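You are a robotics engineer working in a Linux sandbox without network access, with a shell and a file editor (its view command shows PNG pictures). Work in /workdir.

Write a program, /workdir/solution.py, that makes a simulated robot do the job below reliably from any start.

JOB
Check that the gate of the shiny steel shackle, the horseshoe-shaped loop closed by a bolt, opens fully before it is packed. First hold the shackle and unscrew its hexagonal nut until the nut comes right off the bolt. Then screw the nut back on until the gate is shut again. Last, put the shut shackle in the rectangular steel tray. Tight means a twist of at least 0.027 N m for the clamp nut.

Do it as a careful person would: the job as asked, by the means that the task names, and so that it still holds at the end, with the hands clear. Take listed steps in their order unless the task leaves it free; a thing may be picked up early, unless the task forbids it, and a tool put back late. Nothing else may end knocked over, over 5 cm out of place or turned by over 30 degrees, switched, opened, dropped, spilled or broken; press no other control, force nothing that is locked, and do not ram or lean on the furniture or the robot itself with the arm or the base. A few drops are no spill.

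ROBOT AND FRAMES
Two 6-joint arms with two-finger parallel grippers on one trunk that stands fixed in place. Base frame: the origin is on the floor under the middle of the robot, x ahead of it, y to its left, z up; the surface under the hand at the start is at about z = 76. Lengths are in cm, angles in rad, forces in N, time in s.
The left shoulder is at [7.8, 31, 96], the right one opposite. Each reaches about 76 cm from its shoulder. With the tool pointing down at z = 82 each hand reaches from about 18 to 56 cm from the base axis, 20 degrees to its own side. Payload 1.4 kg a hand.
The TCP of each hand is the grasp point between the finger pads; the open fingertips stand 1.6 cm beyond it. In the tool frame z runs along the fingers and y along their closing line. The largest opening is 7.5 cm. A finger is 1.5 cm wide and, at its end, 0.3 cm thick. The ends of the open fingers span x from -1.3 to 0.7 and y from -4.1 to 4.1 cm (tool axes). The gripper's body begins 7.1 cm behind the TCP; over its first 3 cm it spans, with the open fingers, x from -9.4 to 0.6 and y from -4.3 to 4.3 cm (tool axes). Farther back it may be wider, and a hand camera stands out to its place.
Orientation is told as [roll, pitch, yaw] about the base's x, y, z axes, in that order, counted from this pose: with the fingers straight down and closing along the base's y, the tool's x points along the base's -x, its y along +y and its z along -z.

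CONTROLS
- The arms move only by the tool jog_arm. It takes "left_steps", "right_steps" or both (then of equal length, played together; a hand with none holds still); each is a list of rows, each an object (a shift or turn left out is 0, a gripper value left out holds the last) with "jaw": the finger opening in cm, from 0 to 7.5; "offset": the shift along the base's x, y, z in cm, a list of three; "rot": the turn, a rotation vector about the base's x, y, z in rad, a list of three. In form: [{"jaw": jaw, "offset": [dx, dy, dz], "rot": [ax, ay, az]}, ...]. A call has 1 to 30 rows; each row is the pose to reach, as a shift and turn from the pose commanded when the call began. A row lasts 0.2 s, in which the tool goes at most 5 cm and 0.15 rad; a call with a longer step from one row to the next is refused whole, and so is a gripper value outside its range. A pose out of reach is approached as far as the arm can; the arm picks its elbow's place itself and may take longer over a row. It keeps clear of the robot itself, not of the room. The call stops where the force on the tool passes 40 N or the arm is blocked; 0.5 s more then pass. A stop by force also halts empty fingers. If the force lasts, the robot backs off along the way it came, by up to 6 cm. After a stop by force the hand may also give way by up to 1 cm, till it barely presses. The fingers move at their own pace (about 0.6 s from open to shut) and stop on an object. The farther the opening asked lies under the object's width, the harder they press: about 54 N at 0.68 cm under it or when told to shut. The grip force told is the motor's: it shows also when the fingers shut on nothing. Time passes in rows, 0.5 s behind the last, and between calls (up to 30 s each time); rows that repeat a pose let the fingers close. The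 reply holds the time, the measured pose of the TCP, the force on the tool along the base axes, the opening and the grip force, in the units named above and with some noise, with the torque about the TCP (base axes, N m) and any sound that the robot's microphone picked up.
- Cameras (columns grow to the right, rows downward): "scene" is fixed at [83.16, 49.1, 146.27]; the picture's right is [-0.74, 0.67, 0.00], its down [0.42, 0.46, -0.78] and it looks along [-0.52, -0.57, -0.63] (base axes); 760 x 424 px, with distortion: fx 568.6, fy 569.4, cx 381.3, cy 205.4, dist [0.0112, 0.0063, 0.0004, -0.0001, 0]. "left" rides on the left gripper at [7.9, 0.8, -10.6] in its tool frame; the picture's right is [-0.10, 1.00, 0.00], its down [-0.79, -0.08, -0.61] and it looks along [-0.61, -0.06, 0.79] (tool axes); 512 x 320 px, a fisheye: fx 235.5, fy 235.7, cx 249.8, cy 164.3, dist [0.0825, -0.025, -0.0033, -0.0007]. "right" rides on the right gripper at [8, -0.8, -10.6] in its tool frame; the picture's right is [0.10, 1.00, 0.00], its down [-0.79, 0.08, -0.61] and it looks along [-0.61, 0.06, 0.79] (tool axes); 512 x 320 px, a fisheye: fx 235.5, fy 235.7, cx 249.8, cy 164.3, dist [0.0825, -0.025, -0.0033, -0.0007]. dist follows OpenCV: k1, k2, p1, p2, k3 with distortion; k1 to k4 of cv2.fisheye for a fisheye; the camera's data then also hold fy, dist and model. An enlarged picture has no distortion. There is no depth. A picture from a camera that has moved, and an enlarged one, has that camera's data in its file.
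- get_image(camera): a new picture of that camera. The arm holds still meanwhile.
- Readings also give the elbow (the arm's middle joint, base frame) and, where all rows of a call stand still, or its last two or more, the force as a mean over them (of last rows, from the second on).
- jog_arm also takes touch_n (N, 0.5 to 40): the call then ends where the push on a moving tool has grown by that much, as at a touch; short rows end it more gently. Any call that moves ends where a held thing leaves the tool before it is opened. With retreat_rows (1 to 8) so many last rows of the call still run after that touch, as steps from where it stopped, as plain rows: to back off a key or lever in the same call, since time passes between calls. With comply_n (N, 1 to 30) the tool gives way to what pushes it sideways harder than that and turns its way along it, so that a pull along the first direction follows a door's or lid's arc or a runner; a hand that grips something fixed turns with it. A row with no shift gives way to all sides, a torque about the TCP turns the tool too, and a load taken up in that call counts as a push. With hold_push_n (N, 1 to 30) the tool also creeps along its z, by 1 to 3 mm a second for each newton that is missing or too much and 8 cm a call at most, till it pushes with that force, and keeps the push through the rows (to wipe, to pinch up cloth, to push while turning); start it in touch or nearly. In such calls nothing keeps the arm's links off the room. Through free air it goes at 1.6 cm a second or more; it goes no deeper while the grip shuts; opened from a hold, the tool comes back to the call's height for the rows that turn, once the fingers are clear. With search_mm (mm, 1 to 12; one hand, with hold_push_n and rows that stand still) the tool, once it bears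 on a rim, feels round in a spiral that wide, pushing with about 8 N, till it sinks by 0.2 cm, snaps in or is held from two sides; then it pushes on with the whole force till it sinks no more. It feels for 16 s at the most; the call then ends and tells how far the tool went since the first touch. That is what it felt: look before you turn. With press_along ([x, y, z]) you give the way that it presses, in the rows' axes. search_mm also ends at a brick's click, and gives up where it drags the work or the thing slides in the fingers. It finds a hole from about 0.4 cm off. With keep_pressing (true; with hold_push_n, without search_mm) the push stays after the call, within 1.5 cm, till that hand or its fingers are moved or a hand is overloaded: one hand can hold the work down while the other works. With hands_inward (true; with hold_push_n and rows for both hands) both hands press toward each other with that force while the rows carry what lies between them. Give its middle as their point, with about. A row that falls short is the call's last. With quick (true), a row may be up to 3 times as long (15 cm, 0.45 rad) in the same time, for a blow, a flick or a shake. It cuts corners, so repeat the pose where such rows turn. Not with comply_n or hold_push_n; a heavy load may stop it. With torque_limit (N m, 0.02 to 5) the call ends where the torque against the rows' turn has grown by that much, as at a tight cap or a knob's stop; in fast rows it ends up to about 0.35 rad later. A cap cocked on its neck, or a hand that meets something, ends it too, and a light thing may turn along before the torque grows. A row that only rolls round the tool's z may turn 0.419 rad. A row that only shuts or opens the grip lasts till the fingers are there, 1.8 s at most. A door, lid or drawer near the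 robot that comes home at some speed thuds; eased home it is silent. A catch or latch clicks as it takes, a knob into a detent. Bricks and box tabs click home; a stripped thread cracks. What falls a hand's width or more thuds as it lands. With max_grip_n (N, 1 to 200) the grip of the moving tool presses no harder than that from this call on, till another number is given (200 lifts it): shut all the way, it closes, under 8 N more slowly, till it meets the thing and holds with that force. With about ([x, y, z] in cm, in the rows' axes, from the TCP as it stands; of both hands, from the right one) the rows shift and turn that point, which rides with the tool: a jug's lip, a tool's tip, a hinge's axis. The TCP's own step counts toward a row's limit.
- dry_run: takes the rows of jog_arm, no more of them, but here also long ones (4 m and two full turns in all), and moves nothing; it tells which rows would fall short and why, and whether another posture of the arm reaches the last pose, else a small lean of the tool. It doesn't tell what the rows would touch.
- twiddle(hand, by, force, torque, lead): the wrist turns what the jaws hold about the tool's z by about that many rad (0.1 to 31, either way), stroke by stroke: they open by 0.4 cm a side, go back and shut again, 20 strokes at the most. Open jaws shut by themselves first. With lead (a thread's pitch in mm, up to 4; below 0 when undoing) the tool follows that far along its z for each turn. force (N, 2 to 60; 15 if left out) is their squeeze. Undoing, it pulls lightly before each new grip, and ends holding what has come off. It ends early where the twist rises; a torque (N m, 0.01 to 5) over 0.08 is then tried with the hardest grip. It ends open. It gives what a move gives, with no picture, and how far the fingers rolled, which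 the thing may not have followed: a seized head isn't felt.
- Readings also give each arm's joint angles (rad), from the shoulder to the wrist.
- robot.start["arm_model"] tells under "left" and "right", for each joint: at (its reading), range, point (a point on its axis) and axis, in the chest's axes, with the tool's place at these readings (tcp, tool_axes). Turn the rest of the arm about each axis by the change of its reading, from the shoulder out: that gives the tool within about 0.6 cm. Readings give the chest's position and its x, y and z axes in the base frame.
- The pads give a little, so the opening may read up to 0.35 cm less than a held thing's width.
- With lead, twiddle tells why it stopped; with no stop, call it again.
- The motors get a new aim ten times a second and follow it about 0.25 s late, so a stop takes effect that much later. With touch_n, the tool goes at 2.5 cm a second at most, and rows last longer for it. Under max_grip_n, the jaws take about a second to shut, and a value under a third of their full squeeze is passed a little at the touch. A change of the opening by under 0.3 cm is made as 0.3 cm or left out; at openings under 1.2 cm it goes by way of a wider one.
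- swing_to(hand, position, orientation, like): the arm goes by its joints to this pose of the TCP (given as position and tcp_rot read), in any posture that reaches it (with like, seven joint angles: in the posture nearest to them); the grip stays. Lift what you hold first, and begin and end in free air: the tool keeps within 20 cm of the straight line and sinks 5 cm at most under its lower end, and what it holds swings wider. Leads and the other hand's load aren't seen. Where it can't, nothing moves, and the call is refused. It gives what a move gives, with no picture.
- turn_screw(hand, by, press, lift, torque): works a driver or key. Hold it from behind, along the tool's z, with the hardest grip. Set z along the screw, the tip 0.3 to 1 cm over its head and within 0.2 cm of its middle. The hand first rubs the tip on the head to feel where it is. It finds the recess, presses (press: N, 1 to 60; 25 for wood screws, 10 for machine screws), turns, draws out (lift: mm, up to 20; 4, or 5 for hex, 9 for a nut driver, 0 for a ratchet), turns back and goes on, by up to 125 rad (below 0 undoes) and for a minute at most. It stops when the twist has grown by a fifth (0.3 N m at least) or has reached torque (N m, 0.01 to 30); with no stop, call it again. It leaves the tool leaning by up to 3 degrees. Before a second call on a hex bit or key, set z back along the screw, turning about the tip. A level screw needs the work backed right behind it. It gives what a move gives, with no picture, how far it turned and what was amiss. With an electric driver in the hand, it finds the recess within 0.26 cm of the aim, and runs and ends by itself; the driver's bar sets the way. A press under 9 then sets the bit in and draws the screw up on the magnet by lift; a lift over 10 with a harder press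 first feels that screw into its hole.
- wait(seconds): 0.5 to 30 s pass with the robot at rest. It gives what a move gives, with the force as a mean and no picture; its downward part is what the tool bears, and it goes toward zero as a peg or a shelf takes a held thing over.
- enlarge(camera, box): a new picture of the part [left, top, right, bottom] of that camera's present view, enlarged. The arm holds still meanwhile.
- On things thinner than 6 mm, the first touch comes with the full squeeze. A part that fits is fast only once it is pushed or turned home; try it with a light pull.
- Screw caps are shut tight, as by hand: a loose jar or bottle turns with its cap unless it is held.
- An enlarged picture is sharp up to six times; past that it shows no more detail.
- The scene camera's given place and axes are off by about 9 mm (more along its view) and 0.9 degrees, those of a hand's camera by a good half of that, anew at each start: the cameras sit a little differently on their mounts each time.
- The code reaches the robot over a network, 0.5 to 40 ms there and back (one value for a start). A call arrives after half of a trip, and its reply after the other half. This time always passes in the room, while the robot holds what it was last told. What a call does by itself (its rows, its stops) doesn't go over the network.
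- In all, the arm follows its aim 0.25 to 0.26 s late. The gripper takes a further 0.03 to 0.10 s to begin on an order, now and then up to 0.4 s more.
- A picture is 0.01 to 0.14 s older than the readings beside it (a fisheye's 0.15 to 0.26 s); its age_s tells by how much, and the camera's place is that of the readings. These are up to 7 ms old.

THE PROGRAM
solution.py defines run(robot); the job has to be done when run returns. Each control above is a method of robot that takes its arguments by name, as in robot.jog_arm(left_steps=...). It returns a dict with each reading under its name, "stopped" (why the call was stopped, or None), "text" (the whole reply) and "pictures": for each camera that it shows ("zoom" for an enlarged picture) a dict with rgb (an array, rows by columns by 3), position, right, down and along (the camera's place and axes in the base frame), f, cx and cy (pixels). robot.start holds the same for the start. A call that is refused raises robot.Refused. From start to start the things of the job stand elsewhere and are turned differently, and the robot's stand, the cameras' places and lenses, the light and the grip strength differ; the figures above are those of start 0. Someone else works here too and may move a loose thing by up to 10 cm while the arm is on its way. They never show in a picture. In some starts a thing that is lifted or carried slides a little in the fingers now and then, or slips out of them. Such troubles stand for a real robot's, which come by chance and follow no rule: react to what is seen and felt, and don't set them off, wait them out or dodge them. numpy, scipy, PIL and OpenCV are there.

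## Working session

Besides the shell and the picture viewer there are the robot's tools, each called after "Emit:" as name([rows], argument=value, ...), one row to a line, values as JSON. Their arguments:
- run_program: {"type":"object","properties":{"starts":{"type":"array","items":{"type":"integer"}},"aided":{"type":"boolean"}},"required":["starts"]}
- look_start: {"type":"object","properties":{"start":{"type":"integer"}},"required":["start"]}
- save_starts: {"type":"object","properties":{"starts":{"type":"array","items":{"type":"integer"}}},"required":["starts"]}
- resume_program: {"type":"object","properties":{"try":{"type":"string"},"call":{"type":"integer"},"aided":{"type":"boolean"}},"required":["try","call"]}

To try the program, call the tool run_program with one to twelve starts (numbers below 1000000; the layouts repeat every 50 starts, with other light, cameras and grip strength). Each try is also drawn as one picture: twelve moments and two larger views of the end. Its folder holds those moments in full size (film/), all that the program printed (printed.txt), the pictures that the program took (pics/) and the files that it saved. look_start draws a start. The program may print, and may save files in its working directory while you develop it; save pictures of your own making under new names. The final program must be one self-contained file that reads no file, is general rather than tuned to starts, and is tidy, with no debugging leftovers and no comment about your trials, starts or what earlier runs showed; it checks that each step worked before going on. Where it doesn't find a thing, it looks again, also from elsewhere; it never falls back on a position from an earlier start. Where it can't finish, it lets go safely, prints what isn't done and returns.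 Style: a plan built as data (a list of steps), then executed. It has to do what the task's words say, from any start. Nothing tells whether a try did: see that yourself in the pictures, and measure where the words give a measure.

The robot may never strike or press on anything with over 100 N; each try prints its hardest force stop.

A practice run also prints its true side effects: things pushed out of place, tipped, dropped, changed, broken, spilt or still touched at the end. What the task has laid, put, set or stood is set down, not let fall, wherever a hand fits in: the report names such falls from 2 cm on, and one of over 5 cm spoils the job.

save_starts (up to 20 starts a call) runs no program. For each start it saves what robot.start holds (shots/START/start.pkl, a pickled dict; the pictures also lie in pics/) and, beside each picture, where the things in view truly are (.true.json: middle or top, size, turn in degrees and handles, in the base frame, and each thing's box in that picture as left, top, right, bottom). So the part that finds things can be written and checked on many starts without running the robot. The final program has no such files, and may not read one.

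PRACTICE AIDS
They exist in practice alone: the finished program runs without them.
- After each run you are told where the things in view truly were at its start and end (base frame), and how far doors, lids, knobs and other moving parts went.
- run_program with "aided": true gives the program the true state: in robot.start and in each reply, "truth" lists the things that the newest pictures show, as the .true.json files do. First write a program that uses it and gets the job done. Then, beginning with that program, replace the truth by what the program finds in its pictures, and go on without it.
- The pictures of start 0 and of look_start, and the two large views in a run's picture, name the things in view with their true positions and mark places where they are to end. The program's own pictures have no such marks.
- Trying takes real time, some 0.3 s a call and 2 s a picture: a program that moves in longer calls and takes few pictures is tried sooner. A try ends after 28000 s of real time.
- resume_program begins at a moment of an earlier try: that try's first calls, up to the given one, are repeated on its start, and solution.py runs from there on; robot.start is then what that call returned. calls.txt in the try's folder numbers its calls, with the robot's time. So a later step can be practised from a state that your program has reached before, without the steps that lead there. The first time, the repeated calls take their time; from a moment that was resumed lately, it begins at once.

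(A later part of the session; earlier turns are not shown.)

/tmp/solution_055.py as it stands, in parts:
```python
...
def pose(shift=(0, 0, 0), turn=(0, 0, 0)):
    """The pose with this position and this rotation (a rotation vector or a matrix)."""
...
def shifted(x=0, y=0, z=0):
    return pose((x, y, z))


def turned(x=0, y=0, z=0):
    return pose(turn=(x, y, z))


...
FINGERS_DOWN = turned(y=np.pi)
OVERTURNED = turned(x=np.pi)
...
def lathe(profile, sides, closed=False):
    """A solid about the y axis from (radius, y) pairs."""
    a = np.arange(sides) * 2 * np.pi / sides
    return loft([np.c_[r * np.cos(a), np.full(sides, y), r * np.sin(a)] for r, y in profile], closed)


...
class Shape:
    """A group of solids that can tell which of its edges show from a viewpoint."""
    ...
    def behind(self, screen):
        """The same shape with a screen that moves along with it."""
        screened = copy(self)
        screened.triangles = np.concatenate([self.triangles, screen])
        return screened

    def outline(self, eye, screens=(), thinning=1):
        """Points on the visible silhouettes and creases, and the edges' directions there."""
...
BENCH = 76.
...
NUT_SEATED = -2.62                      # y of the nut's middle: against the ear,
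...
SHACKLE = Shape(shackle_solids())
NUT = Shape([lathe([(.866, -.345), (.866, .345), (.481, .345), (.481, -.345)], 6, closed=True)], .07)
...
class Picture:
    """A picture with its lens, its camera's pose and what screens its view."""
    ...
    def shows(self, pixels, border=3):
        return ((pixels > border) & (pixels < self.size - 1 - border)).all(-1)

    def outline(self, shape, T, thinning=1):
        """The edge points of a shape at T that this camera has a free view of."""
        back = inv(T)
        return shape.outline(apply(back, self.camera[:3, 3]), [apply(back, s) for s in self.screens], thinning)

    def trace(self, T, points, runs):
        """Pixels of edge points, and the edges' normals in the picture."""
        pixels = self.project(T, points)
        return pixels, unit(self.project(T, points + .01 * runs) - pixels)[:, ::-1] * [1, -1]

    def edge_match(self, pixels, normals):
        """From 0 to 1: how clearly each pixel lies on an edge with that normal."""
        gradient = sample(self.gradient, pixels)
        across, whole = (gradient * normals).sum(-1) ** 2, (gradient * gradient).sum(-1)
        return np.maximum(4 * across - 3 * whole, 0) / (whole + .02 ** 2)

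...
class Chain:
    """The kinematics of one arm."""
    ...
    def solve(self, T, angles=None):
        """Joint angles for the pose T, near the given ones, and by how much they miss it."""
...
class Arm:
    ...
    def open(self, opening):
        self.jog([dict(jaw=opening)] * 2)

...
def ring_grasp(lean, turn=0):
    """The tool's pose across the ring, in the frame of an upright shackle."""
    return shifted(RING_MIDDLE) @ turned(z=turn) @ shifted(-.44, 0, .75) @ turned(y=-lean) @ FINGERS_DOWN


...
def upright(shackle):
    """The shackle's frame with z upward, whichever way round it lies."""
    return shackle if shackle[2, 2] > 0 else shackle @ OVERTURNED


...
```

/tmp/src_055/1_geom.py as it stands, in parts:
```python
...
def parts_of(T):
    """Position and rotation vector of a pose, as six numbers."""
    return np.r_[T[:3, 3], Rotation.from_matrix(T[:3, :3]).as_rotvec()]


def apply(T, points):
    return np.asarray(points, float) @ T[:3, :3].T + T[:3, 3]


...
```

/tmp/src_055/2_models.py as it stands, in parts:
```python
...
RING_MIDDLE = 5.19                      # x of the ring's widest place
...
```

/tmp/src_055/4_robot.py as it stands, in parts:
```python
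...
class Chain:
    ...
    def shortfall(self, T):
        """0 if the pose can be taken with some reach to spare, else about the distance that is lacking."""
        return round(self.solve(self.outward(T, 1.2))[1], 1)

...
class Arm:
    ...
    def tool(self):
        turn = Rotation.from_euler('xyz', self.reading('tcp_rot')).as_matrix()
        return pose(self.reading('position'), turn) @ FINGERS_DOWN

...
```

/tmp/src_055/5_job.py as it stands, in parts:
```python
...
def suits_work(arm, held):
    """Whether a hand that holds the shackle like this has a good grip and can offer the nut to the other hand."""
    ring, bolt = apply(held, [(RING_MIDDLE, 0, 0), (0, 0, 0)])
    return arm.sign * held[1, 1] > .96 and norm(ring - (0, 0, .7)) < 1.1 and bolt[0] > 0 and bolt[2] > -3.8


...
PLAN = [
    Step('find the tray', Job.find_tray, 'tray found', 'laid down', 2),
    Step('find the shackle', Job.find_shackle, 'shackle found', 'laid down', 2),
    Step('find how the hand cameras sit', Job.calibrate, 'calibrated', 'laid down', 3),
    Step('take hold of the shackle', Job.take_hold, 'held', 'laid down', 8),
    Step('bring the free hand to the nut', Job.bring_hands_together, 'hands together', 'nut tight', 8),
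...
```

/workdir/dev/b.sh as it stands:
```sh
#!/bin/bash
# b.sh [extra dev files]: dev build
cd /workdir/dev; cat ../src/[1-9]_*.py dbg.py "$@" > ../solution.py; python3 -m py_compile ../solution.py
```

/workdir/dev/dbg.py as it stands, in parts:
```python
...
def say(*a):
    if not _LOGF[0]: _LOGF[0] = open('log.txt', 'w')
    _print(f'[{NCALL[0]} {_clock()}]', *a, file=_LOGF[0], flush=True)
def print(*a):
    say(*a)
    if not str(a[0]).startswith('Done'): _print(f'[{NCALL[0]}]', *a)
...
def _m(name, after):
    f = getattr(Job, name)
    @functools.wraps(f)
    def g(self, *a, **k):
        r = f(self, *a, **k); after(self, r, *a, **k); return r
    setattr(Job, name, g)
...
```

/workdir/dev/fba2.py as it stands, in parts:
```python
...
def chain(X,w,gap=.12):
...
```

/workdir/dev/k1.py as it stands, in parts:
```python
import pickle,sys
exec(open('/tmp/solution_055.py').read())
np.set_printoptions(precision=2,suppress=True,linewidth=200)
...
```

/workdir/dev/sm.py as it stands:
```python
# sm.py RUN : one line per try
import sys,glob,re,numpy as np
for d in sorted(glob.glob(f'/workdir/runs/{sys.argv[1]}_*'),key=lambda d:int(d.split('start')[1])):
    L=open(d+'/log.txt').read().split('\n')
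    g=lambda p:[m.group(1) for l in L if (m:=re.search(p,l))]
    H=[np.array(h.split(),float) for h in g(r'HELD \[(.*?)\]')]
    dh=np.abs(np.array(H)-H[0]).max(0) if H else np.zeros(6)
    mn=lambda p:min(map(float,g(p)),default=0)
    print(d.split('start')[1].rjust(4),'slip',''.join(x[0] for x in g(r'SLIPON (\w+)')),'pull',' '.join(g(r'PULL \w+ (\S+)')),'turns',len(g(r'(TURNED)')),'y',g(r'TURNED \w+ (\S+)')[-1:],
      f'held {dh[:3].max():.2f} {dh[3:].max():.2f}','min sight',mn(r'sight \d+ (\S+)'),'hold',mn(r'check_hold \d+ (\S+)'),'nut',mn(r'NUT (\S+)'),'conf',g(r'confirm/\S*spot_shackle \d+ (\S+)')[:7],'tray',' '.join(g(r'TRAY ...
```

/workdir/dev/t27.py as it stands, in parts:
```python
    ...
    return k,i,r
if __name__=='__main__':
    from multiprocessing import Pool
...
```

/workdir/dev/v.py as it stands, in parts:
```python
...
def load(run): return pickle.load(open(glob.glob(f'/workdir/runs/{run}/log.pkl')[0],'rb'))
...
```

View /workdir/pics/m.png

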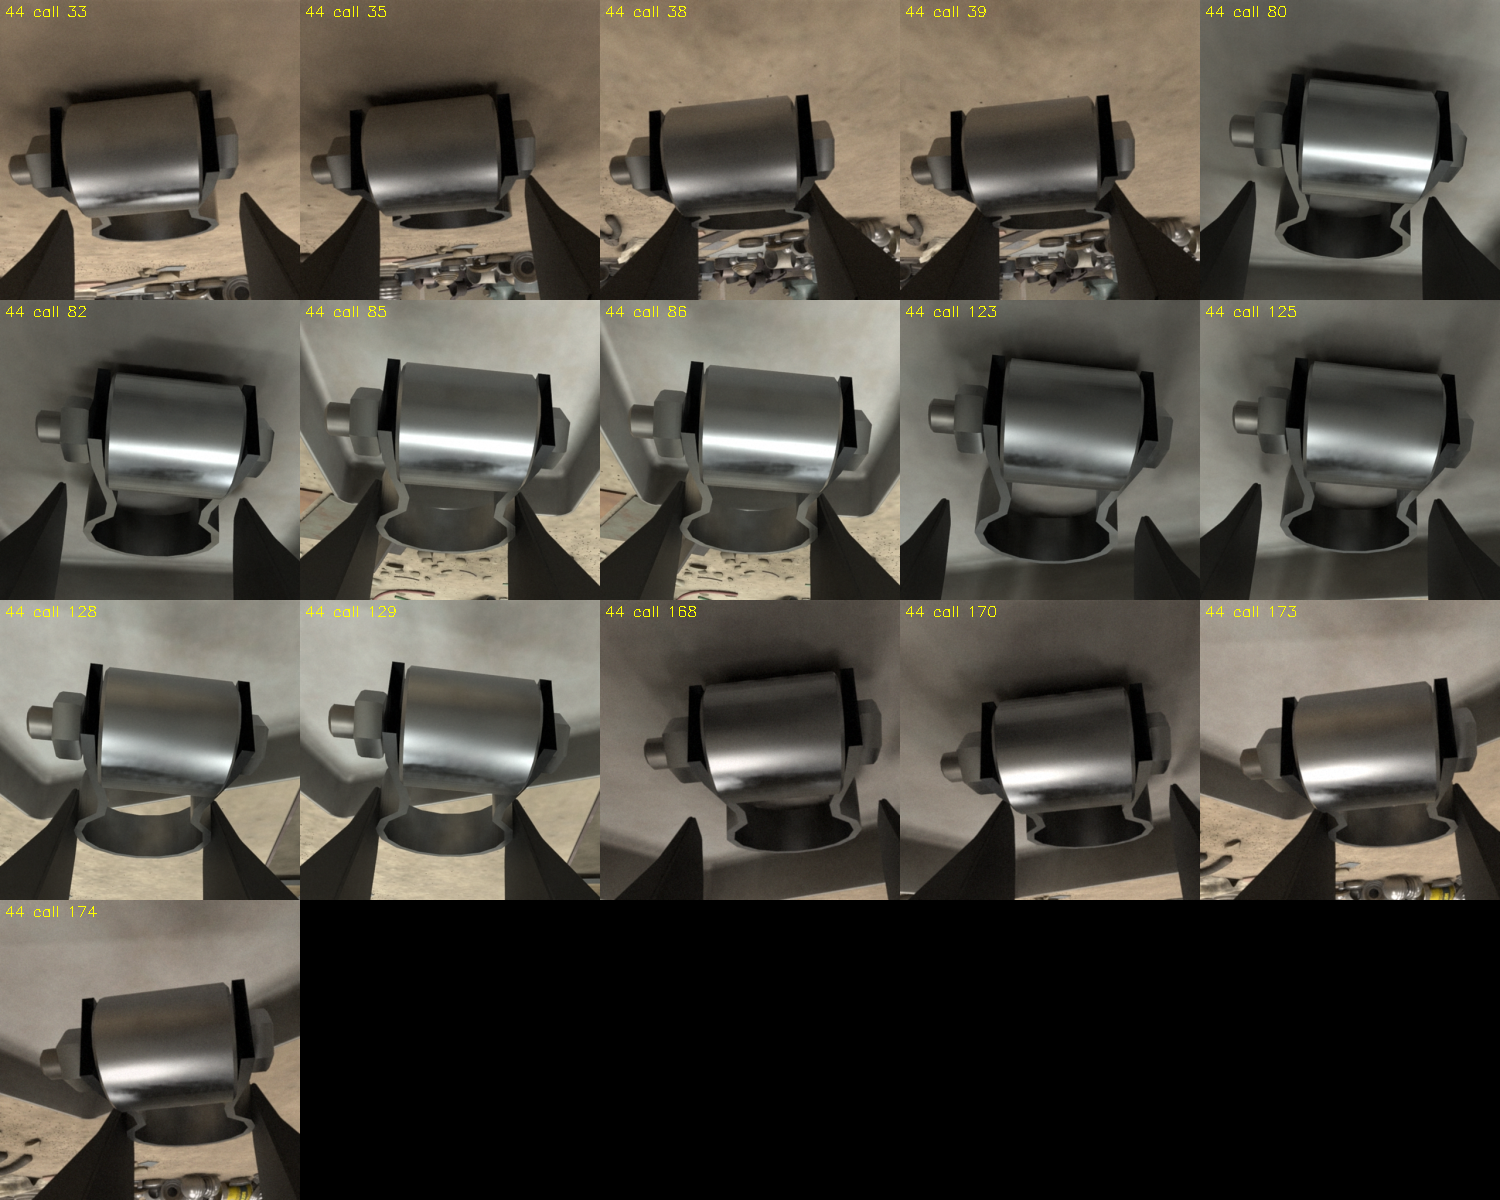

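```bash
cd /workdir/dev; cat > x15.py <<'E'
# log grasp choices; stop when the hands are together
def _bg(j, r, *a, **k):
    h = inv(r.tool) @ j.lying
    say('  GRASP', r.arm.side, 'turn', round(r.turn, 2), 'lean', round(np.arccos(-r.tool[2, 2]) + .06, 2), 'short', r.arm.chain.shortfall(r.tool), 'suits', suits_work(r.arm, h), 'lying', parts_of(j.lying), 'tool', r.tool[:3, 3])
_m('best_grasp', _bg)
_m('check_hold', lambda j, r: say('  SUITS', suits_work(j.holder, j.held), j.held[1, 1].round(3), apply(j.held, [(RING_MIDDLE, 0, 0), (0, 0, 0)]).ravel()))
_m('set_down', lambda j, r, t: say('  SETDOWN', parts_of(t @ j.held)))
E
cat > x16.py <<'E'
def _stop(j): raise SystemExit
PLAN[:] = [s._replace(action=_stop) if s.gives == 'nut loose' else s for s in PLAN]
E
./b.sh x15.py x16.py
```

```text
(no output)
```

Emit:
run_program(starts=[44,94,144,93])

```text
start 44: the program ran to its end; ended at 58 s after 50 calls; force stops 0; side effects: gate clamp is still touched; picture: runs/057_start44/film.png
truly, at the start (base frame, cm): gate clamp middle [64.1, 9.7, 77.4], turned 0.0 degrees; steel tray middle [47.8, -5.6, 78.0], turned 147.0 degrees; clamp nut middle [60.8, 7.5, 77.6], turned 0.0 degrees
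truly, at the end (base frame, cm): gate clamp middle [54.0, -0.3, 86.5], turned -43.0 degrees; steel tray middle [47.8, -5.6, 78.0], turned 147.0 degrees; clamp nut middle [50.6, 0.6, 88.2], turned -43.0 degrees; stone chip middle [71.7, -19.9, 76.7], turned -78.0 degrees; stone chip middle [70.0, -23.3, 76.8], turned -104.0 degrees; stone chip middle [77.9, -15.0, 76.3], turned -170.0 degrees; angle iron middle [66.5, -25.3, 77.7], turned 126.0 degrees; stone chip middle [74.3, -20.2, 76.4], turned -62.0 degrees; stone chip middle [82.6, -10.7, 76.4], turned 155.0 degrees; stone chip middle [74.5, -23.7, 76.3], turned -29.0 degrees; stone chip middle [78.4, -20.7, 76.3], turned -85.0 degrees; scrap plate middle [60.4, -30.9, 76.1], turned -135.0 degrees; stone chip middle [72.6, -26.3, 76.5], turned -125.0 degrees; stone chip middle [77.5, -23.8, 76.3], turned -46.0 degrees; stone chip middle [83.4, -17.7, 76.2], turned -117.0 degrees; stone chip middle [75.6, -28.2, 76.4], turned -41.0 degrees
[50] real 84 cpu 16

start 94: the program ran to its end; ended at 57 s after 49 calls; force stops 0; side effects: gate clamp is still touched; picture: runs/057_start94/film.png
truly, at the start (base frame, cm): gate clamp middle [64.1, 9.7, 77.4], turned 0.0 degrees; steel tray middle [47.8, -5.6, 78.0], turned 147.0 degrees; clamp nut middle [60.8, 7.5, 77.6], turned 0.0 degrees; rusty plate middle [54.0, -37.3, 76.1], turned -135.0 degrees; scrap plate middle [60.4, -30.9, 76.1], turned -135.0 degrees; angle iron middle [66.5, -25.3, 77.7], turned 126.0 degrees
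truly, at the end (base frame, cm): gate clamp middle [54.0, -0.3, 86.8], turned -44.0 degrees; steel tray middle [47.8, -5.6, 78.0], turned 147.0 degrees; clamp nut middle [50.6, 0.6, 88.6], turned -44.0 degrees; stone chip middle [71.7, -19.9, 76.7], turned -78.0 degrees; stone chip middle [70.0, -23.3, 76.8], turned -104.0 degrees; stone chip middle [77.9, -15.0, 76.3], turned -170.0 degrees; angle iron middle [66.5, -25.3, 77.7], turned 126.0 degrees; stone chip middle [74.3, -20.2, 76.4], turned -62.0 degrees; stone chip middle [82.6, -10.7, 76.4], turned 155.0 degrees; stone chip middle [74.5, -23.7, 76.3], turned -29.0 degrees; stone chip middle [78.4, -20.7, 76.3], turned -85.0 degrees; scrap plate middle [60.4, -30.9, 76.1], turned -135.0 degrees; stone chip middle [72.6, -26.3, 76.5], turned -125.0 degrees; stone chip middle [77.5, -23.8, 76.3], turned -46.0 degrees; stone chip middle [83.4, -17.7, 76.2], turned -117.0 degrees; stone chip middle [75.6, -28.2, 76.4], turned -41.0 degrees
[49] real 82 cpu 16

start 144: the program ran to its end; ended at 120 s after 95 calls; force stops 0; side effects: gate clamp is still touched; picture: runs/057_start144/film.png
truly, at the start (base frame, cm): gate clamp middle [64.1, 9.7, 77.4], turned 0.0 degrees; steel tray middle [47.8, -5.6, 78.0], turned 147.0 degrees; clamp nut middle [60.8, 7.5, 77.6], turned 0.0 degrees; rusty plate middle [54.0, -37.3, 76.1], turned -135.0 degrees; scrap plate middle [60.4, -30.9, 76.1], turned -135.0 degrees; angle iron middle [66.5, -25.3, 77.7], turned 126.0 degrees
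truly, at the end (base frame, cm): gate clamp middle [53.7, 0.0, 86.8], turned -37.0 degrees; steel tray middle [47.8, -5.6, 78.0], turned 147.0 degrees; clamp nut middle [50.0, 0.5, 88.1], turned -37.0 degrees; stone chip middle [71.7, -19.9, 76.7], turned -78.0 degrees; stone chip middle [70.0, -23.3, 76.8], turned -104.0 degrees; stone chip middle [77.9, -15.0, 76.3], turned -170.0 degrees; angle iron middle [66.5, -25.3, 77.7], turned 126.0 degrees; stone chip middle [74.3, -20.2, 76.4], turned -62.0 degrees; stone chip middle [82.6, -10.7, 76.4], turned 155.0 degrees; stone chip middle [74.5, -23.7, 76.3], turned -29.0 degrees; stone chip middle [78.4, -20.7, 76.3], turned -85.0 degrees; scrap plate middle [60.4, -30.9, 76.1], turned -135.0 degrees; stone chip middle [72.6, -26.3, 76.5], turned -125.0 degrees; stone chip middle [77.5, -23.8, 76.3], turned -46.0 degrees; stone chip middle [83.4, -17.7, 76.2], turned -117.0 degrees; stone chip middle [75.6, -28.2, 76.4], turned -41.0 degrees
[54] Could not bring the free hand to the nut: the shackle has to be taken anew.
[95] real 153 cpu 30

start 93: the program ran to its end; ended at 230 s after 157 calls; force stops 0; side effects: none; picture: runs/057_start93/film.png
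truly, at the start (base frame, cm): gate clamp middle [68.5, 12.1, 77.4], turned 45.0 degrees; steel tray middle [66.6, -11.6, 78.0], turned 93.0 degrees; clamp nut middle [67.8, 8.3, 77.6], turned 45.0 degrees
truly, at the end (base frame, cm): gate clamp middle [68.5, 12.1, 77.4], turned 45.0 degrees; steel tray middle [66.6, -11.6, 78.0], turned 93.0 degrees
[26] Could not take hold of the shackle: the left arm cannot reach [68. 12. 81.].
[45] Could not take hold of the shackle: the left arm cannot reach [68. 12. 81.].
[62] Could not take hold of the shackle: the left arm cannot reach [68. 12. 81.].
[79] Could not take hold of the shackle: the left arm cannot reach [68. 12. 81.].
[95] Could not take hold of the shackle: the left arm cannot reach [68. 12. 81.].
[114] Could not take hold of the shackle: the left arm cannot reach [68. 12. 81.].
[130] Could not take hold of the shackle: the left arm cannot reach [68. 12. 81.].
[147] Could not take hold of the shackle: the left arm cannot reach [68. 12. 81.].
[157] Not done: take hold of the shackle; bring the free hand to the nut; unscrew the nut; take the nut right off the bolt; start the nut on the thread again; screw the nut down; tighten the nut; lay the shackle in the tray; see that it lies in the tray.
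[157] real 282 cpu 103
```

```bash
cd /workdir/runs; for s in 44 94 144; do echo == $s; grep -E "GRASP|SUITS|SETDOWN|LOWER" 057_start$s/log.txt | cut -c1-200; done; echo == 93; grep -E "GRASP|TRAY|spot_shackle|>>" 057_start93/log.txt | head -14 | cut -c1-200
```

```text
== 44
[15 17.5]   GRASP left turn 0 lean 0.75 short 0.0 suits True lying [59.754  7.591 77.6   -0.016  0.059  0.018] tool [64.539  7.686 78.07 ]
[22 26.2]   GRASP left turn 0 lean 0.77 short 0.0 suits True lying [61.142  9.717 78.214  0.021  0.036 -0.05 ] tool [65.909  9.466 78.791]
[25 33.4]   GRASP left turn 0 lean 0.77 short 0.0 suits True lying [61.    10.13  78.11   0.023  0.035 -0.045] tool [65.768  9.899 78.69 ]
[28 35.4]   GRASP left turn 0 lean 0.78 short 0.0 suits True lying [60.927  9.912 78.091  0.025  0.033 -0.048] tool [65.694  9.668 78.68 ]
[31 37.8]   GRASP left turn 0 lean 0.78 short 0.0 suits True lying [61.01  10.126 78.081  0.022  0.034 -0.048] tool [65.777  9.881 78.666]
[33 39.3]   GRASP left turn 0 lean 0.78 short 0.0 suits True lying [60.972 10.222 78.049  0.023  0.033 -0.046] tool [65.739  9.987 78.637]
[36 43.4]   SUITS True 1.0 [ 0.274  0.001  0.883  4.091  0.008 -2.634]
[37 43.4]   SUITS True 1.0 [ 0.275  0.001  0.883  4.091  0.008 -2.634]
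[42 48.4]   SUITS True 1.0 [ 0.274  0.005  0.883  4.092  0.009 -2.633]
== 94
[15 17.1]   GRASP left turn 0 lean 0.85 short 0.0 suits True lying [62.027  9.422 77.6   -0.017  0.061  0.004] tool [66.814  9.451 78.061]
[22 25.7]   GRASP left turn 0 lean 0.78 short 0.0 suits True lying [61.089  9.882 78.217  0.024  0.033 -0.046] tool [65.856  9.648 78.805]
[25 32.5]   GRASP left turn 0 lean 0.78 short 0.0 suits True lying [61.015 10.142 78.113  0.023  0.033 -0.047] tool [65.782  9.903 78.701]
[28 34.7]   GRASP left turn 0 lean 0.78 short 0.0 suits True lying [60.9   10.185 78.074  0.025  0.035 -0.046] tool [65.667  9.95  78.657]
[31 36.9]   GRASP left turn 0 lean 0.78 short 0.0 suits True lying [60.952 10.108 78.119  0.024  0.032 -0.046] tool [65.718  9.873 78.716]
[33 38.2]   GRASP left turn 0 lean 0.78 short 0.0 suits True lying [60.964 10.211 78.078  0.024  0.032 -0.046] tool [65.731  9.978 78.67 ]
[36 42.3]   SUITS True 1.0 [ 0.274  0.001  0.84   4.082  0.041 -2.686]
[37 42.3]   SUITS True 1.0 [ 0.273  0.002  0.84   4.082  0.042 -2.685]
[41 46.5]   SUITS True 1.0 [ 0.277  0.004  0.84   4.085  0.043 -2.686]
== 144
[15 17.6]   GRASP left turn 0 lean 0.72 short 0.0 suits True lying [58.221  7.586 77.6   -0.001  0.09   0.028] tool [63.017  7.722 77.922]
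[22 25.8]   GRASP left turn 0 lean 0.77 short 0.0 suits False lying [61.154  9.589 78.196 -3.121  0.08   0.057] tool [65.922  9.331 78.77 ]
[27 34.6]   GRASP left turn 0 lean 0.78 short 0.0 suits False lying [60.995  9.893 78.132 -3.117  0.074  0.048] tool [65.76   9.653 78.732]
[31 37.5]   GRASP left turn 0 lean 0.78 short 0.0 suits False lying [60.98  10.192 78.13  -3.116  0.069  0.052] tool [65.748  9.966 78.718]
[33 39.0]   GRASP left turn 0 lean 0.78 short 0.0 suits False lying [60.958 10.16  78.106 -3.116  0.071  0.05 ] tool [65.724  9.927 78.702]
[35 40.5]   GRASP left turn 0 lean 0.78 short 0.0 suits False lying [60.952 10.202 78.073 -3.116  0.071  0.051] tool [65.718  9.968 78.665]
[38 44.2]   SUITS False -1.0 [ 0.308  0.008  0.875  4.087  0.082 -2.681]
[39 44.2]   SUITS False -1.0 [ 0.307  0.002  0.875  4.086  0.08  -2.681]
[52 64.9]   LOWER 8.0:-0.51/-2 6.5:0.29/-0 5.0:0.09/1 4.0:0.26/-1 3.4:0.16/-0 2.8:0.13/1 2.2:0.23/-0 1.6:0.09/0 1.0:0.15/-0 0.4:0.57/1 -0.2:1.12/4 -0.8:1.64/3
[54 70.2]   SETDOWN [45.639 -3.84  78.261 -2.549  1.731  0.136]
[60 75.8]   GRASP left turn 0 lean 0.53 short 0.0 suits True lying [44.51  -5.109 77.6    0.015  0.085 -1.09 ] tool [46.739 -9.353 77.984]
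[67 88.1]   GRASP left turn 0 lean 0.59 short 0.0 suits True lying [46.469 -5.126 78.574  0.034 -0.001 -1.178] tool [48.274 -9.534 79.243]
[72 96.7]   GRASP left turn 0 lean 0.6 short 0.0 suits True lying [46.488 -4.672 78.703  0.039 -0.006 -1.169] tool [48.327 -9.064 79.38 ]
[74 98.0]   GRASP left turn 0 lean 0.59 short 0.0 suits True lying [46.192 -4.728 78.536  0.039 -0.002 -1.175] tool [48.008 -9.131 79.197]
[76 99.7]   GRASP left turn 0 lean 0.59 short 0.0 suits True lying [46.175 -4.704 78.582  0.039 -0.001 -1.175] tool [47.99  -9.109 79.241]
[78 100.9]   GRASP left turn 0 lean 0.59 short 0.0 suits True lying [46.137 -4.688 78.544  0.04  -0.001 -1.174] tool [47.959 -9.09  79.197]
[81 104.5]   SUITS True 1.0 [ 0.147 -0.001  0.903  4.57  -0.01  -1.812]
[82 104.5]   SUITS True 1.0 [ 0.147 -0.001  0.902  4.57  -0.01  -1.813]
[87 109.5]   SUITS True 1.0 [ 0.146  0.001  0.901  4.57  -0.01  -1.812]
== 93
[1 0.0]   #0 TRAY scene 0.92 [ 65.933 -12.637  76.      0.018   0.033   1.633]
[3 0.0]   #1 find_shackle/look_round/spot_shackle 120 0.72 d [ 2.398 -0.791  0.05  -0.04   0.011  0.793]
[15 16.7]   GRASP left turn 0 lean 0.84 short 5.9 suits True lying [65.291  9.258 77.6   -0.016  0.068  0.794] tool [68.652 12.67  78.03 ]
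[17 16.7]   #2 take_hold/spot_shackle 120 0.72 d [ 2.426 -0.809  0.082 -0.04   0.011  0.793]
[22 24.8]   #4 take_hold/spot_shackle 120 0.71 d [ 2.428 -1.117  0.08  -0.04   0.011  0.793]
[22 24.8]   GRASP left turn 0 lean 0.85 short 5.7 suits True lying [66.464  9.773 78.151 -0.075  0.033  0.822] tool [69.696 13.303 78.62 ]
[26 32.8]   GRASP left turn 0 lean 0.86 short 5.6 suits True lying [66.564 10.015 78.077 -0.078  0.029  0.824] tool [69.788 13.551 78.557]
[31 39.7]   #6 TRAY scene 0.92 [ 65.93  -12.633  76.      0.018   0.033   1.633]
[33 39.7]   #7 find_shackle/look_round/spot_shackle 120 0.72 d [ 2.398 -0.79   0.05  -0.04   0.011  0.793]
[33 39.7]   GRASP left turn 0 lean 0.84 short 5.9 suits True lying [65.291  9.259 77.6   -0.016  0.068  0.794] tool [68.653 12.67  78.03 ]
[35 39.7]   #8 take_hold/spot_shackle 120 0.72 d [ 2.43  -0.812  0.086 -0.04   0.011  0.793]
[40 52.0]   #10 take_hold/spot_shackle 120 0.71 d [ 2.413 -1.106  0.063 -0.04   0.011  0.793]
[40 52.0]   GRASP left turn 0 lean 0.85 short 5.7 suits True lying [66.511  9.741 78.167 -0.075  0.031  0.821] tool [69.744 13.268 78.647]
[45 60.6]   GRASP left turn 0 lean 0.85 short 5.6 suits True lying [66.364  9.827 78.181 -0.076  0.034  0.821] tool [69.599 13.355 78.646]
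```

```bash
cd /workdir/dev; ls -d ../runs/*/ | sed 's/.*runs.//; s/_.*//' | uniq -c | tr '\n' ' '; ls ../runs/*/log.pkl | sed 's/.*runs.//; s/_.*//' | uniq -c | tr '\n' ' '; nproc; df -h /workdir | tail -1; python3 sm.py 054 | grep -o "held [0-9. ]*" | tr '\n' ' '; grep -E "spot_shackle|shackle_under" ../runs/057_start144/log.txt | cut -c1-150
cat > k2.py <<'E'
import pickle,sys,glob
from multiprocessing import Pool
exec(open('/tmp/solution_055.py').read())
cv2.setNumThreads(1)
STUB = Shape([lathe([(.336, -3.709), (.439, -3.606), (.439, -3)], 20)], .05).behind(np.concatenate([SHACKLE.triangles, apply(shifted(y=NUT_SEATED), NUT.triangles)]))
def ev(picture,T):
    pixels, normals = picture.trace(T, *picture.outline(STUB, T))
    if not len(pixels): return 0,0
    m = picture.edge_match(pixels + np.multiply.outer((-2,-1, 0, 1,2), normals), normals).max(0); s=picture.shows(pixels)
    return float(m@s), int(s.sum())
def one(f):
    out=[]
    for i,e in enumerate(pickle.load(open(f,'rb'))):
        if e['kind']!='shackle' or e['fit'][0]<.42 or not ('spot_shackle' in e['who'] or 'take_hold' in e['who']): continue
        p=e['pics'][0]; d=dict(p['data']); d['rgb']=cv2.imdecode(d['rgb'],1); P=Picture(d,p['camera'],p['screens'])
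        T=e['fit'][1]; U=upright(T)
        out.append((f.split('/')[-2],i,e['who'].split('/')[-1],T[2,2]>0,e['fit'][0],*ev(P,U),*ev(P,U@OVERTURNED)))
    return out
if __name__=='__main__':
    fs=[f for f in sorted(glob.glob('../runs/*/log.pkl')) if f.split('/')[-2][:3] in sys.argv[1:]]
    R=sum(Pool(4).map(one,fs),[]); pickle.dump(R,open('/tmp/k2.pkl','wb')); print(len(R))
E
```

```text
      1 002       1 003       6 004       1 005       1 006       1 007       1 008       3 009       2 010       1 011       1 012       1 013       1 014       1 015       1 016       1 017       1 018       1 020       1 021       1 022       1 023       1 024       1 025      12 026       3 027      12 028       1 029      12 030       3 031       4 032       3 033      12 034       1 035      12 036       1 037       1 038       1 039       1 040       1 041      12 042      12 043       1 044      12 045       7 046      12 047       1 048       3 049       1 050       1 051       1 052       8 053      12 054      12 055       6 056       4 057       1 003       6 004       1 005       1 006       1 007       1 008       1 011       1 012       1 013       1 014       1 015       1 016       1 017       1 018       1 020       1 021       1 022       1 023       1 024       1 025      12 026       3 027      12 028       1 029      12 030       3 031       4 032       3 033      12 034       1 035      12 036       1 037       1 038       1 039       1 040       1 041      12 042      12 043       1 044      12 045       7 046       3 049       8 053      12 054       4 057 2
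/dev/vda        252G   19G   64G  23% /
held 0.02 0.05  held 0.13 0.14  held 0.20 0.14  held 0.05 0.03  held 0.01 0.02  held 0.37 0.12  held 0.03 0.03  held 0.00 0.02  held 0.02 0.04  held 0.02 0.03  held 0.01 0.05  held 0.02 0.01  [3 0.0]   #1 find_shackle/look_round/spot_shackle 120 0.80 d [ 4.826  1.576  2.755 -0.002  0.03   0.028]
[17 17.6]   #2 take_hold/spot_shackle 120 0.80 d [ 4.789  1.559  2.716 -0.002  0.03   0.028]
[20 25.8]   #3 take_hold/shackle_under 110 0.70 d [ 2.924  1.919  0.86  -3.116  0.123 -0.083]
[22 25.8]   #4 take_hold/spot_shackle 120 0.77 d [ 4.769  1.55   2.694 -0.002  0.03   0.028]
[60 75.8]   #12 find_shackle/look_round/spot_shackle 120 0.77 d [ 6.739  4.414  3.659  0.048  0.031 -1.089]
[62 75.8]   #13 take_hold/spot_shackle 120 0.77 d [ 6.743  4.416  3.662  0.048  0.031 -1.089]
[65 88.1]   #14 take_hold/shackle_under 110 0.73 d [ 0.841  1.699  1.092  0.06  -0.059 -0.086]
[67 88.1]   #15 take_hold/spot_shackle 120 0.75 d [ 6.71   4.698  3.632  0.048  0.03  -1.088]
```

```bash
cd /workdir/dev; time python3 k2.py 042 043 045 053 054 057; cat > k3.py <<'E'
import pickle,numpy as np
R=pickle.load(open('/tmp/k2.pkl','rb'))
for who in sorted({r[2] for r in R}):
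    A=[r for r in R if r[2]==who]
    a=np.array([r[3:] for r in A],float)
    right=a[:,2]/np.maximum(a[:,3],1); wrong=a[:,4]/np.maximum(a[:,5],1)
    d=(a[:,2]-.45*a[:,3])-(a[:,4]-.45*a[:,5])
    print(who,len(A),'fit overturned',int((a[:,0]==0).sum()),'right',np.percentile(right,[1,10,50]).round(2),'wrong',np.percentile(wrong,[50,90,99]).round(2),'n',np.percentile(a[:,3],[1,50]),'d',np.percentile(d,[0,1,5,10,50]).round(1))
    for r,x in zip(A,d):
        if x<2 or not r[3]: print('    ',r[0],r[1],r[3],np.round(r[4:],2),round(x,1))
E
python3 k3.py | head -90
```

```text
771
check_hold 70 fit overturned 8 right [0.03 0.72 0.9 ] wrong [0.06 0.35 0.87] n [14.07 61.  ] d [-52.3 -40.1 -28.1  18.3  33.5]
     042_start202 145 False [ 0.67  1.65 15.   53.85 64.  ] -30.1
     042_start205 36 False [ 0.65  2.24 40.   49.94 69.  ] -34.6
     042_start205 47 False [ 0.74  0.31 17.   46.09 62.  ] -25.5
     042_start208 86 False [ 0.79  3.08 60.   29.62 72.  ] -21.1
     042_start208 98 False [ 0.69  2.28 12.    5.62 60.  ] 18.3
     042_start212 38 False [ 0.62  2.2  60.   56.79 65.  ] -52.3
     042_start212 49 False [ 0.75  3.04 18.   53.23 61.  ] -30.8
     057_start144 9 False [ 0.67 48.2  55.    3.15 66.  ] 50.0
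shackle_under 32 fit overturned 1 right [0.7  0.76 0.84] wrong [0.03 0.16 0.18] n [59.62 72.  ] d [27.5 27.8 29.2 42.6 61. ]
     057_start144 3 False [  0.7   77.86 112.     0.     0.  ] 27.5
spot_shackle 308 fit overturned 51 right [0.01 0.12 0.7 ] wrong [0.12 0.57 0.83] n [16.21 77.  ] d [-72.5 -70.4 -67.  -49.8  52.2]
     042_start202 137 False [  0.74  25.23 154.    20.19  28.  ] -51.7
     042_start202 138 False [  0.74  24.91 154.    20.26  28.  ] -52.0
     042_start202 140 False [  0.73  27.46 154.    20.26  28.  ] -49.5
     042_start204 2 False [  0.64   4.5  151.     1.71  29.  ] -52.1
     042_start204 4 False [  0.62   3.6  151.     1.31  29.  ] -52.6
     042_start205 28 False [  0.75   6.77  74.    83.81 133.  ] -50.5
     042_start205 29 False [  0.74   6.76  74.    84.55 133.  ] -51.2
     042_start205 31 False [  0.52  27.55  74.    90.98 133.  ] -36.9
     042_start205 39 False [  0.79   0.41  58.    69.48 139.  ] -32.6
     042_start205 40 False [  0.79   0.68  58.    72.63 142.  ] -34.1
     042_start205 42 False [  0.77   0.59  58.    73.87 142.  ] -35.5
     042_start206 58 False [  0.77  17.07 142.    48.41  58.  ] -69.1
     042_start206 59 False [  0.77  17.53 142.    46.04  58.  ] -66.3
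     042_start206 61 False [  0.77  18.06 142.    49.57  58.  ] -69.3
     042_start206 63 False [  0.77  13.7  142.    48.37  58.  ] -72.5
     042_start206 64 False [  0.77  15.3  142.    46.05  58.  ] -68.5
     042_start206 66 False [  0.77  14.7  142.    47.51  58.  ] -70.6
     042_start206 68 False [  0.77  19.11 142.    47.76  58.  ] -66.5
     042_start206 69 False [  0.76  17.42 142.    47.1   58.  ] -67.5
     042_start206 71 False [  0.77  19.81 142.    48.85  58.  ] -66.8
     042_start206 73 False [  0.77  16.5  142.    46.94  58.  ] -68.2
     042_start206 74 False [  0.76  17.12 142.    46.34  58.  ] -67.0
     042_start206 76 False [  0.77  19.24 142.    47.54  58.  ] -66.1
     042_start206 78 False [  0.77  17.42 142.    46.36  58.  ] -66.7
     042_start206 79 False [  0.77  18.7  142.    45.68  58.  ] -64.8
     042_start206 81 False [  0.77  17.6  142.    48.34  58.  ] -68.5
     042_start206 83 False [  0.77  18.89 142.    47.26  58.  ] -66.2
     042_start206 84 False [  0.77  17.3  142.    48.    58.  ] -68.5
     042_start206 86 False [  0.77  15.31 142.    48.7   58.  ] -71.2
     042_start206 88 False [  0.77  17.02 142.    46.75  58.  ] -67.5
     042_start206 89 False [  0.77  15.01 142.    46.72  58.  ] -69.5
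     042_start206 91 False [  0.77  14.3  142.    47.    58.  ] -70.5
     042_start206 93 False [  0.77  16.32 142.    46.96  58.  ] -68.4
     042_start206 94 False [  0.77  19.31 142.    47.09  58.  ] -65.6
     042_start206 96 False [  0.77  19.16 142.    47.99  58.  ] -66.6
     042_start206 98 False [  0.77  15.95 142.    46.07  58.  ] -67.9
     042_start208 78 False [  0.74   3.58  64.    52.26 139.  ] -14.9
     042_start208 79 False [  0.74   2.43  63.    50.12 139.  ] -13.5
     042_start208 81 False [  0.74   2.71  64.    49.87 139.  ] -13.4
     042_start208 89 False [  0.75   1.22  37.    75.61 148.  ] -24.4
     042_start208 90 False [  0.75   0.93  37.    79.03 148.  ] -28.1
     042_start208 93 False [  0.77   0.77  37.    78.15 148.  ] -27.4
     042_start212 15 False [  0.7    0.53  53.    63.73 142.  ] -23.1
     042_start212 16 False [  0.7    0.22  53.    64.42 142.  ] -24.1
     042_start212 18 False [  0.69   1.3   53.    60.43 142.  ] -19.1
     042_start212 25 False [  0.7    3.3   50.    67.24 142.  ] -22.5
     042_start212 26 False [  0.7    3.25  50.    68.23 142.  ] -23.6
     042_start212 29 False [  0.68   1.73  50.    69.96 142.  ] -26.8
     042_start212 41 False [  0.72   0.25  45.    81.51 148.  ] -34.9
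     042_start212 42 False [  0.72   0.4   45.    80.39 148.  ] -33.6
     042_start212 44 False [  0.74   0.74  45.    74.83 148.  ] -27.7
take_hold 361 fit overturned 55 right [0.02 0.06 0.84] wrong [0.04 0.52 0.86] n [11. 66.] d [-67.3 -61.8 -41.3 -29.8  30.5]
     042_start202 139 False [ 0.75  2.73 76.   63.73 74.  ] -61.9
     042_start202 141 False [ 0.73  2.24 57.   59.77 71.  ] -51.2
     042_start202 142 False [ 0.71  2.83 61.   52.82 65.  ] -48.2
     042_start202 143 False [ 0.67  0.69 15.   49.59 66.  ] -25.9
     042_start202 144 False [ 0.7   3.1  37.   48.73 64.  ] -33.5
     042_start205 30 False [ 0.67  1.22 72.   48.67 76.  ] -45.6
     042_start205 32 False [ 0.67  1.3  70.   51.77 73.  ] -49.1
     042_start205 33 False [ 0.69  2.43 28.   52.   72.  ] -29.8
     042_start205 34 False [ 0.7   1.48 65.   52.55 71.  ] -48.4
     042_start205 35 False [ 0.62  7.36 61.   50.94 67.  ] -40.9
     042_start205 41 False [  0.72   5.61 111.    54.92  71.  ] -67.3
     042_start205 43 False [ 0.71  0.35 18.   52.63 69.  ] -29.3
     042_start205 44 False [ 0.71  0.51 10.   52.49 67.  ] -26.3
     042_start205 45 False [ 0.71  0.4  11.   52.56 66.  ] -27.4
     042_start205 46 False [ 0.71  0.34 14.   49.02 65.  ] -25.7
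     042_start206 60 False [  0.74   1.72  58.    69.44 133.  ] -34.0
     042_start206 65 False [  0.74   1.    58.    69.54 133.  ] -34.8
     042_start206 70 False [  0.75   1.61  57.    68.83 133.  ] -33.0
     042_start206 75 False [  0.74   0.67  57.    70.18 133.  ] -35.3
     042_start206 80 False [  0.74   1.94  58.    68.32 133.  ] -32.6
     042_start206 85 False [  0.75   1.07  57.    72.18 136.  ] -35.6
     042_start206 90 False [  0.74   0.82  57.    70.39 133.  ] -35.4
     042_start206 95 False [  0.75   1.12  57.    69.78 133.  ] -34.5
     042_start208 80 False [  0.75   3.15  72.    49.37 100.  ] -33.6
     042_start208 82 False [ 0.74  1.4  69.   27.07 73.  ] -23.9
     042_start208 83 False [ 0.76  0.49 19.   26.86 76.  ] -0.7
real	0m8.063s
user	0m10.025s
sys	0m3.234s
Exception ignored on flushing sys.stdout:
BrokenPipeError: [Errno 32] Broken pipe
```

```bash
cd /workdir/dev; python3 k2.py 026 028 030 034 036 043 045 053 054 057; python3 k3.py | head -50
```

```text
937
check_hold 90 fit overturned 1 right [0.87 0.89 0.91] wrong [0.05 0.1  0.17] n [56.78 62.  ] d [26.5 29.1 30.8 32.  34.1]
     057_start144 9 False [ 0.67 48.2  55.    3.15 66.  ] 50.0
shackle_under 32 fit overturned 1 right [0.7  0.76 0.84] wrong [0.03 0.16 0.18] n [59.62 72.  ] d [27.5 27.8 29.2 42.6 61. ]
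     057_start144 3 False [  0.7   77.86 112.     0.     0.  ] 27.5
spot_shackle 342 fit overturned 45 right [0.28 0.46 0.77] wrong [0.07 0.19 0.27] n [16. 76.] d [-30.2   8.9  12.6  20.2  61.9]
     026_start0 2 False [  0.75  50.46  59.    22.96 139.  ] 63.5
     026_start10 2 False [  0.76  66.91  74.    18.65 133.  ] 74.8
     026_start11 2 False [  0.68  79.46 111.     3.3  111.  ] 76.2
     026_start12 2 False [  0.74  65.95  76.     7.2  130.  ] 83.0
     026_start2 2 False [  0.69  52.58  59.    18.12 139.  ] 70.5
     026_start3 2 False [  0.72  53.85  64.    27.1  136.  ] 59.1
     026_start4 2 False [  0.7   74.73 139.     2.92  59.  ] 35.8
     026_start5 2 False [  0.8   45.11  56.    22.72 139.  ] 59.7
     026_start6 2 False [  0.72  76.93 136.     2.6   64.  ] 41.9
     026_start7 2 False [  0.72  64.11  76.     6.09 130.  ] 82.3
     026_start8 2 False [  0.76  44.56  55.    20.82 142.  ] 62.9
     026_start9 2 False [  0.68  67.05  76.     8.6  130.  ] 82.8
     028_start0 2 False [  0.7   49.83  59.    20.76 139.  ] 65.1
     028_start10 2 False [  0.72  66.89  74.    18.54 133.  ] 74.9
     028_start11 2 False [  0.67  79.26 111.     3.97 111.  ] 75.3
     028_start12 2 False [  0.7   65.96  76.     7.16 130.  ] 83.1
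     028_start13 2 False [  0.73  56.95  64.    15.35 136.  ] 74.0
     028_start2 2 False [  0.66  51.51  58.    17.99 139.  ] 70.0
     028_start3 2 False [  0.69  55.72  64.    26.38 136.  ] 61.7
     028_start4 2 False [  0.7   73.22 139.     3.11  59.  ] 34.1
     028_start5 2 False [  0.76  45.37  56.    22.2  139.  ] 60.5
     028_start7 2 False [  0.69  64.02  76.     6.06 130.  ] 82.3
     028_start8 2 False [  0.71  47.6   55.    19.9  142.  ] 66.9
     028_start9 2 False [  0.69  66.9   76.     9.12 130.  ] 82.1
     030_start14 2 False [  0.69  70.56 148.     0.59  41.  ] 21.8
     030_start14 6 False [  0.68  69.97 148.     0.41  41.  ] 21.4
     030_start15 2 False [  0.68  65.17  72.    15.51 133.  ] 77.1
     030_start15 6 False [  0.69  65.2   72.    15.38 133.  ] 77.3
     030_start16 2 False [  0.74  37.54  50.    22.28 145.  ] 58.0
     030_start17 4 False [  0.69  72.84  94.     7.82 110.  ] 72.2
     030_start17 10 False [  0.71  73.71  94.     6.65 110.  ] 74.3
     030_start18 2 False [  0.66  71.49 142.     2.88  57.  ] 30.4
     030_start18 6 False [  0.65  70.47 142.     1.88  57.  ] 30.3
     030_start19 2 False [  0.72  65.25  76.    22.13 130.  ] 67.4
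     030_start19 6 False [  0.71  64.11  76.    20.19 130.  ] 68.2
     030_start53 2 False [  0.71  96.45 130.     1.48  78.  ] 71.6
     030_start53 8 False [  0.7   99.33 130.     1.36  78.  ] 74.6
     030_start55 2 False [  0.7   82.28 110.     2.2  111.  ] 80.5
     030_start58 2 False [  0.71  56.18  63.    22.66 136.  ] 66.4
     030_start58 6 False [  0.71  55.7   63.    26.13 136.  ] 62.4
     030_start59 58 False [  0.71  71.35 145.     1.15  45.  ] 25.2
     030_start61 2 False [  0.7   70.24 136.     2.38  61.  ] 34.1
     030_start61 6 False [  0.69  61.18 136.     3.32  61.  ] 24.1
     030_start62 2 False [  0.72  92.28 130.     0.86  76.  ] 67.1
     030_start62 6 False [  0.64  94.99 130.     1.    76.  ] 69.7
```

```bash
cd /workdir/dev; sed -i 's/\.45\*/.35*/g; s/if x<2 or not r\[3\]/if x<10/' k3.py; python3 k3.py | head -40
```

```text
check_hold 90 fit overturned 1 right [0.87 0.89 0.91] wrong [0.05 0.1  0.17] n [56.78 62.  ] d [30.8 34.8 35.9 36.2 38.9]
shackle_under 32 fit overturned 1 right [0.7  0.76 0.84] wrong [0.03 0.16 0.18] n [59.62 72.  ] d [37.3 37.7 38.8 46.9 61.4]
spot_shackle 342 fit overturned 45 right [0.28 0.46 0.77] wrong [0.07 0.19 0.27] n [16. 76.] d [-15.   19.1  24.4  28.7  55.6]
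     036_start101 206 True [  0.43  39.3  154.     1.12   2.  ] -15.0
take_hold 473 fit overturned 27 right [0.64 0.78 0.84] wrong [0.03 0.09 0.21] n [58. 67.] d [19.  24.2 28.6 31.3 36.7]
```

```bash
cd /workdir/dev; cat > k4.py <<'E'
import pickle,sys
exec(open('/tmp/solution_055.py').read())
np.set_printoptions(precision=2,suppress=True,linewidth=200)
st=pickle.load(open('/workdir/shots/0/start.pkl','rb'))
C={1:Chain(st,'left'),-1:Chain(st,'right')}
reach_in=lambda lean: shifted(-.44, 0, .75) @ turned(y=-lean) @ FINGERS_DOWN
for sg in (1,-1):
  for x in (50,56,60):
    for beta in (.3,.6,.9):
        G=shifted(x,0,BENCH+14)@turned(y=beta)@turned(x=-sg*np.pi/2)
        a=G@ring_grasp(.75); b=G@OVERTURNED@reach_in(.65)
        print(sg,x,beta,C[sg].solve(a)[0],C[sg].shortfall(a),C[-sg].solve(b)[0],C[-sg].shortfall(b),'cams',norm(apply(a,(7.9,0,-10.6))-apply(b,(7.9,0,-10.6))).round(1))
lying=pose([66.564,10.015,78.077],[-0.078,0.029,0.824])
for k in range(-1,4):
    for lean in (.65,.75,.85):
        T=lying@shifted(5.38)@turned(z=(k+.5)*.409)@shifted(2.64)@turned(z=-np.pi/2)@shifted(.4)@reach_in(lean)
        print(k,lean,C[1].shortfall(T),C[1].solve(T)[0])
E
python3 k4.py
```

```text
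1 50 0.3 [ 0.33  0.84  1.94 -0.98  1.07  1.68] 0.0 [ 0.34  0.74  2.12 -1.07  0.98  1.69] 0.0 cams 9.0
1 50 0.6 [ 0.33  0.79  1.89 -0.65  1.04  1.78] 0.0 [ 0.34  0.66  2.06 -0.71  0.94  1.8 ] 0.0 cams 9.0
1 50 0.9 [ 0.32  0.77  1.81 -0.31  0.98  1.88] 0.0 [ 0.32  0.63  1.93 -0.33  0.88  1.9 ] 0.0 cams 9.0
1 56 0.3 [ 0.29  0.98  1.62 -0.79  1.03  1.67] 0.0 [ 0.3   0.86  1.83 -0.9   0.94  1.68] 0.0 cams 9.0
1 56 0.6 [ 0.29  0.94  1.56 -0.46  1.    1.76] 0.0 [ 0.29  0.8   1.75 -0.54  0.9   1.78] 0.0 cams 9.0
1 56 0.9 [ 0.29  0.94  1.46 -0.11  0.95  1.85] 0.0 [ 0.28  0.8   1.61 -0.16  0.85  1.87] 0.0 cams 9.0
1 60 0.3 [ 0.27  1.1   1.37 -0.65  1.01  1.66] 0.0 [ 0.27  0.96  1.61 -0.77  0.92  1.67] 0.0 cams 9.0
1 60 0.6 [ 0.27  1.07  1.3  -0.32  0.98  1.75] 0.0 [ 0.27  0.92  1.52 -0.41  0.88  1.77] 0.0 cams 9.0
1 60 0.9 [0.27 1.09 1.16 0.05 0.93 1.83] 0.0 [ 0.26  0.94  1.35 -0.02  0.84  1.85] 0.0 cams 9.0
-1 50 0.3 [ 0.33  0.84  1.94 -0.98  1.07  1.68] 0.0 [ 0.34  0.74  2.12 -1.07  0.98  1.69] 0.0 cams 9.0
-1 50 0.6 [ 0.33  0.79  1.89 -0.65  1.03  1.78] 0.0 [ 0.34  0.66  2.05 -0.71  0.94  1.8 ] 0.0 cams 9.0
-1 50 0.9 [ 0.32  0.77  1.81 -0.31  0.98  1.88] 0.0 [ 0.32  0.63  1.93 -0.33  0.88  1.9 ] 0.0 cams 9.0
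-1 56 0.3 [ 0.29  0.98  1.62 -0.79  1.03  1.67] 0.0 [ 0.3   0.86  1.83 -0.9   0.94  1.68] 0.0 cams 9.0
-1 56 0.6 [ 0.29  0.94  1.57 -0.46  1.    1.76] 0.0 [ 0.29  0.81  1.75 -0.54  0.9   1.78] 0.0 cams 9.0
-1 56 0.9 [ 0.29  0.94  1.46 -0.11  0.95  1.85] 0.0 [ 0.28  0.8   1.61 -0.16  0.85  1.87] 0.0 cams 9.0
-1 60 0.3 [ 0.27  1.1   1.37 -0.65  1.01  1.66] 0.0 [ 0.28  0.96  1.61 -0.77  0.92  1.67] 0.0 cams 9.0
-1 60 0.6 [ 0.27  1.07  1.3  -0.32  0.98  1.75] 0.0 [ 0.27  0.92  1.52 -0.41  0.88  1.77] 0.0 cams 9.0
-1 60 0.9 [0.26 1.09 1.16 0.05 0.93 1.83] 0.0 [ 0.26  0.94  1.35 -0.02  0.84  1.85] 0.0 cams 9.0
-1 0.65 6.4 [ 0.13  1.6   0.03  0.96  1.04 -0.65]
-1 0.75 5.0 [ 0.11  1.62  0.03  0.86  0.97 -0.62]
-1 0.85 3.6 [ 0.09  1.63  0.07  0.74  0.91 -0.58]
0 0.65 3.6 [ 0.15  1.6   0.03  0.85  1.28 -0.27]
0 0.75 1.8 [ 0.14  1.58  0.12  0.69  1.24 -0.24]
0 0.85 0.0 [ 0.13  1.33  0.7   0.28  1.21 -0.22]
1 0.65 2.2 [0.19 1.6  0.03 0.84 1.54 0.1 ]
1 0.75 0.0 [0.19 1.31 0.67 0.39 1.56 0.1 ]
1 0.85 0.0 [0.2  1.2  0.95 0.12 1.57 0.1 ]
2 0.65 2.3 [0.24 1.59 0.03 0.91 1.81 0.47]
2 0.75 0.4 [0.25 1.34 0.58 0.53 1.86 0.46]
2 0.85 0.0 [0.27 1.22 0.87 0.27 1.92 0.44]
3 0.65 4.3 [0.28 1.58 0.03 1.09 2.02 0.89]
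3 0.75 3.1 [0.31 1.57 0.08 1.   2.11 0.88]
3 0.85 2.2 [0.33 1.61 0.03 0.95 2.2  0.86]
```

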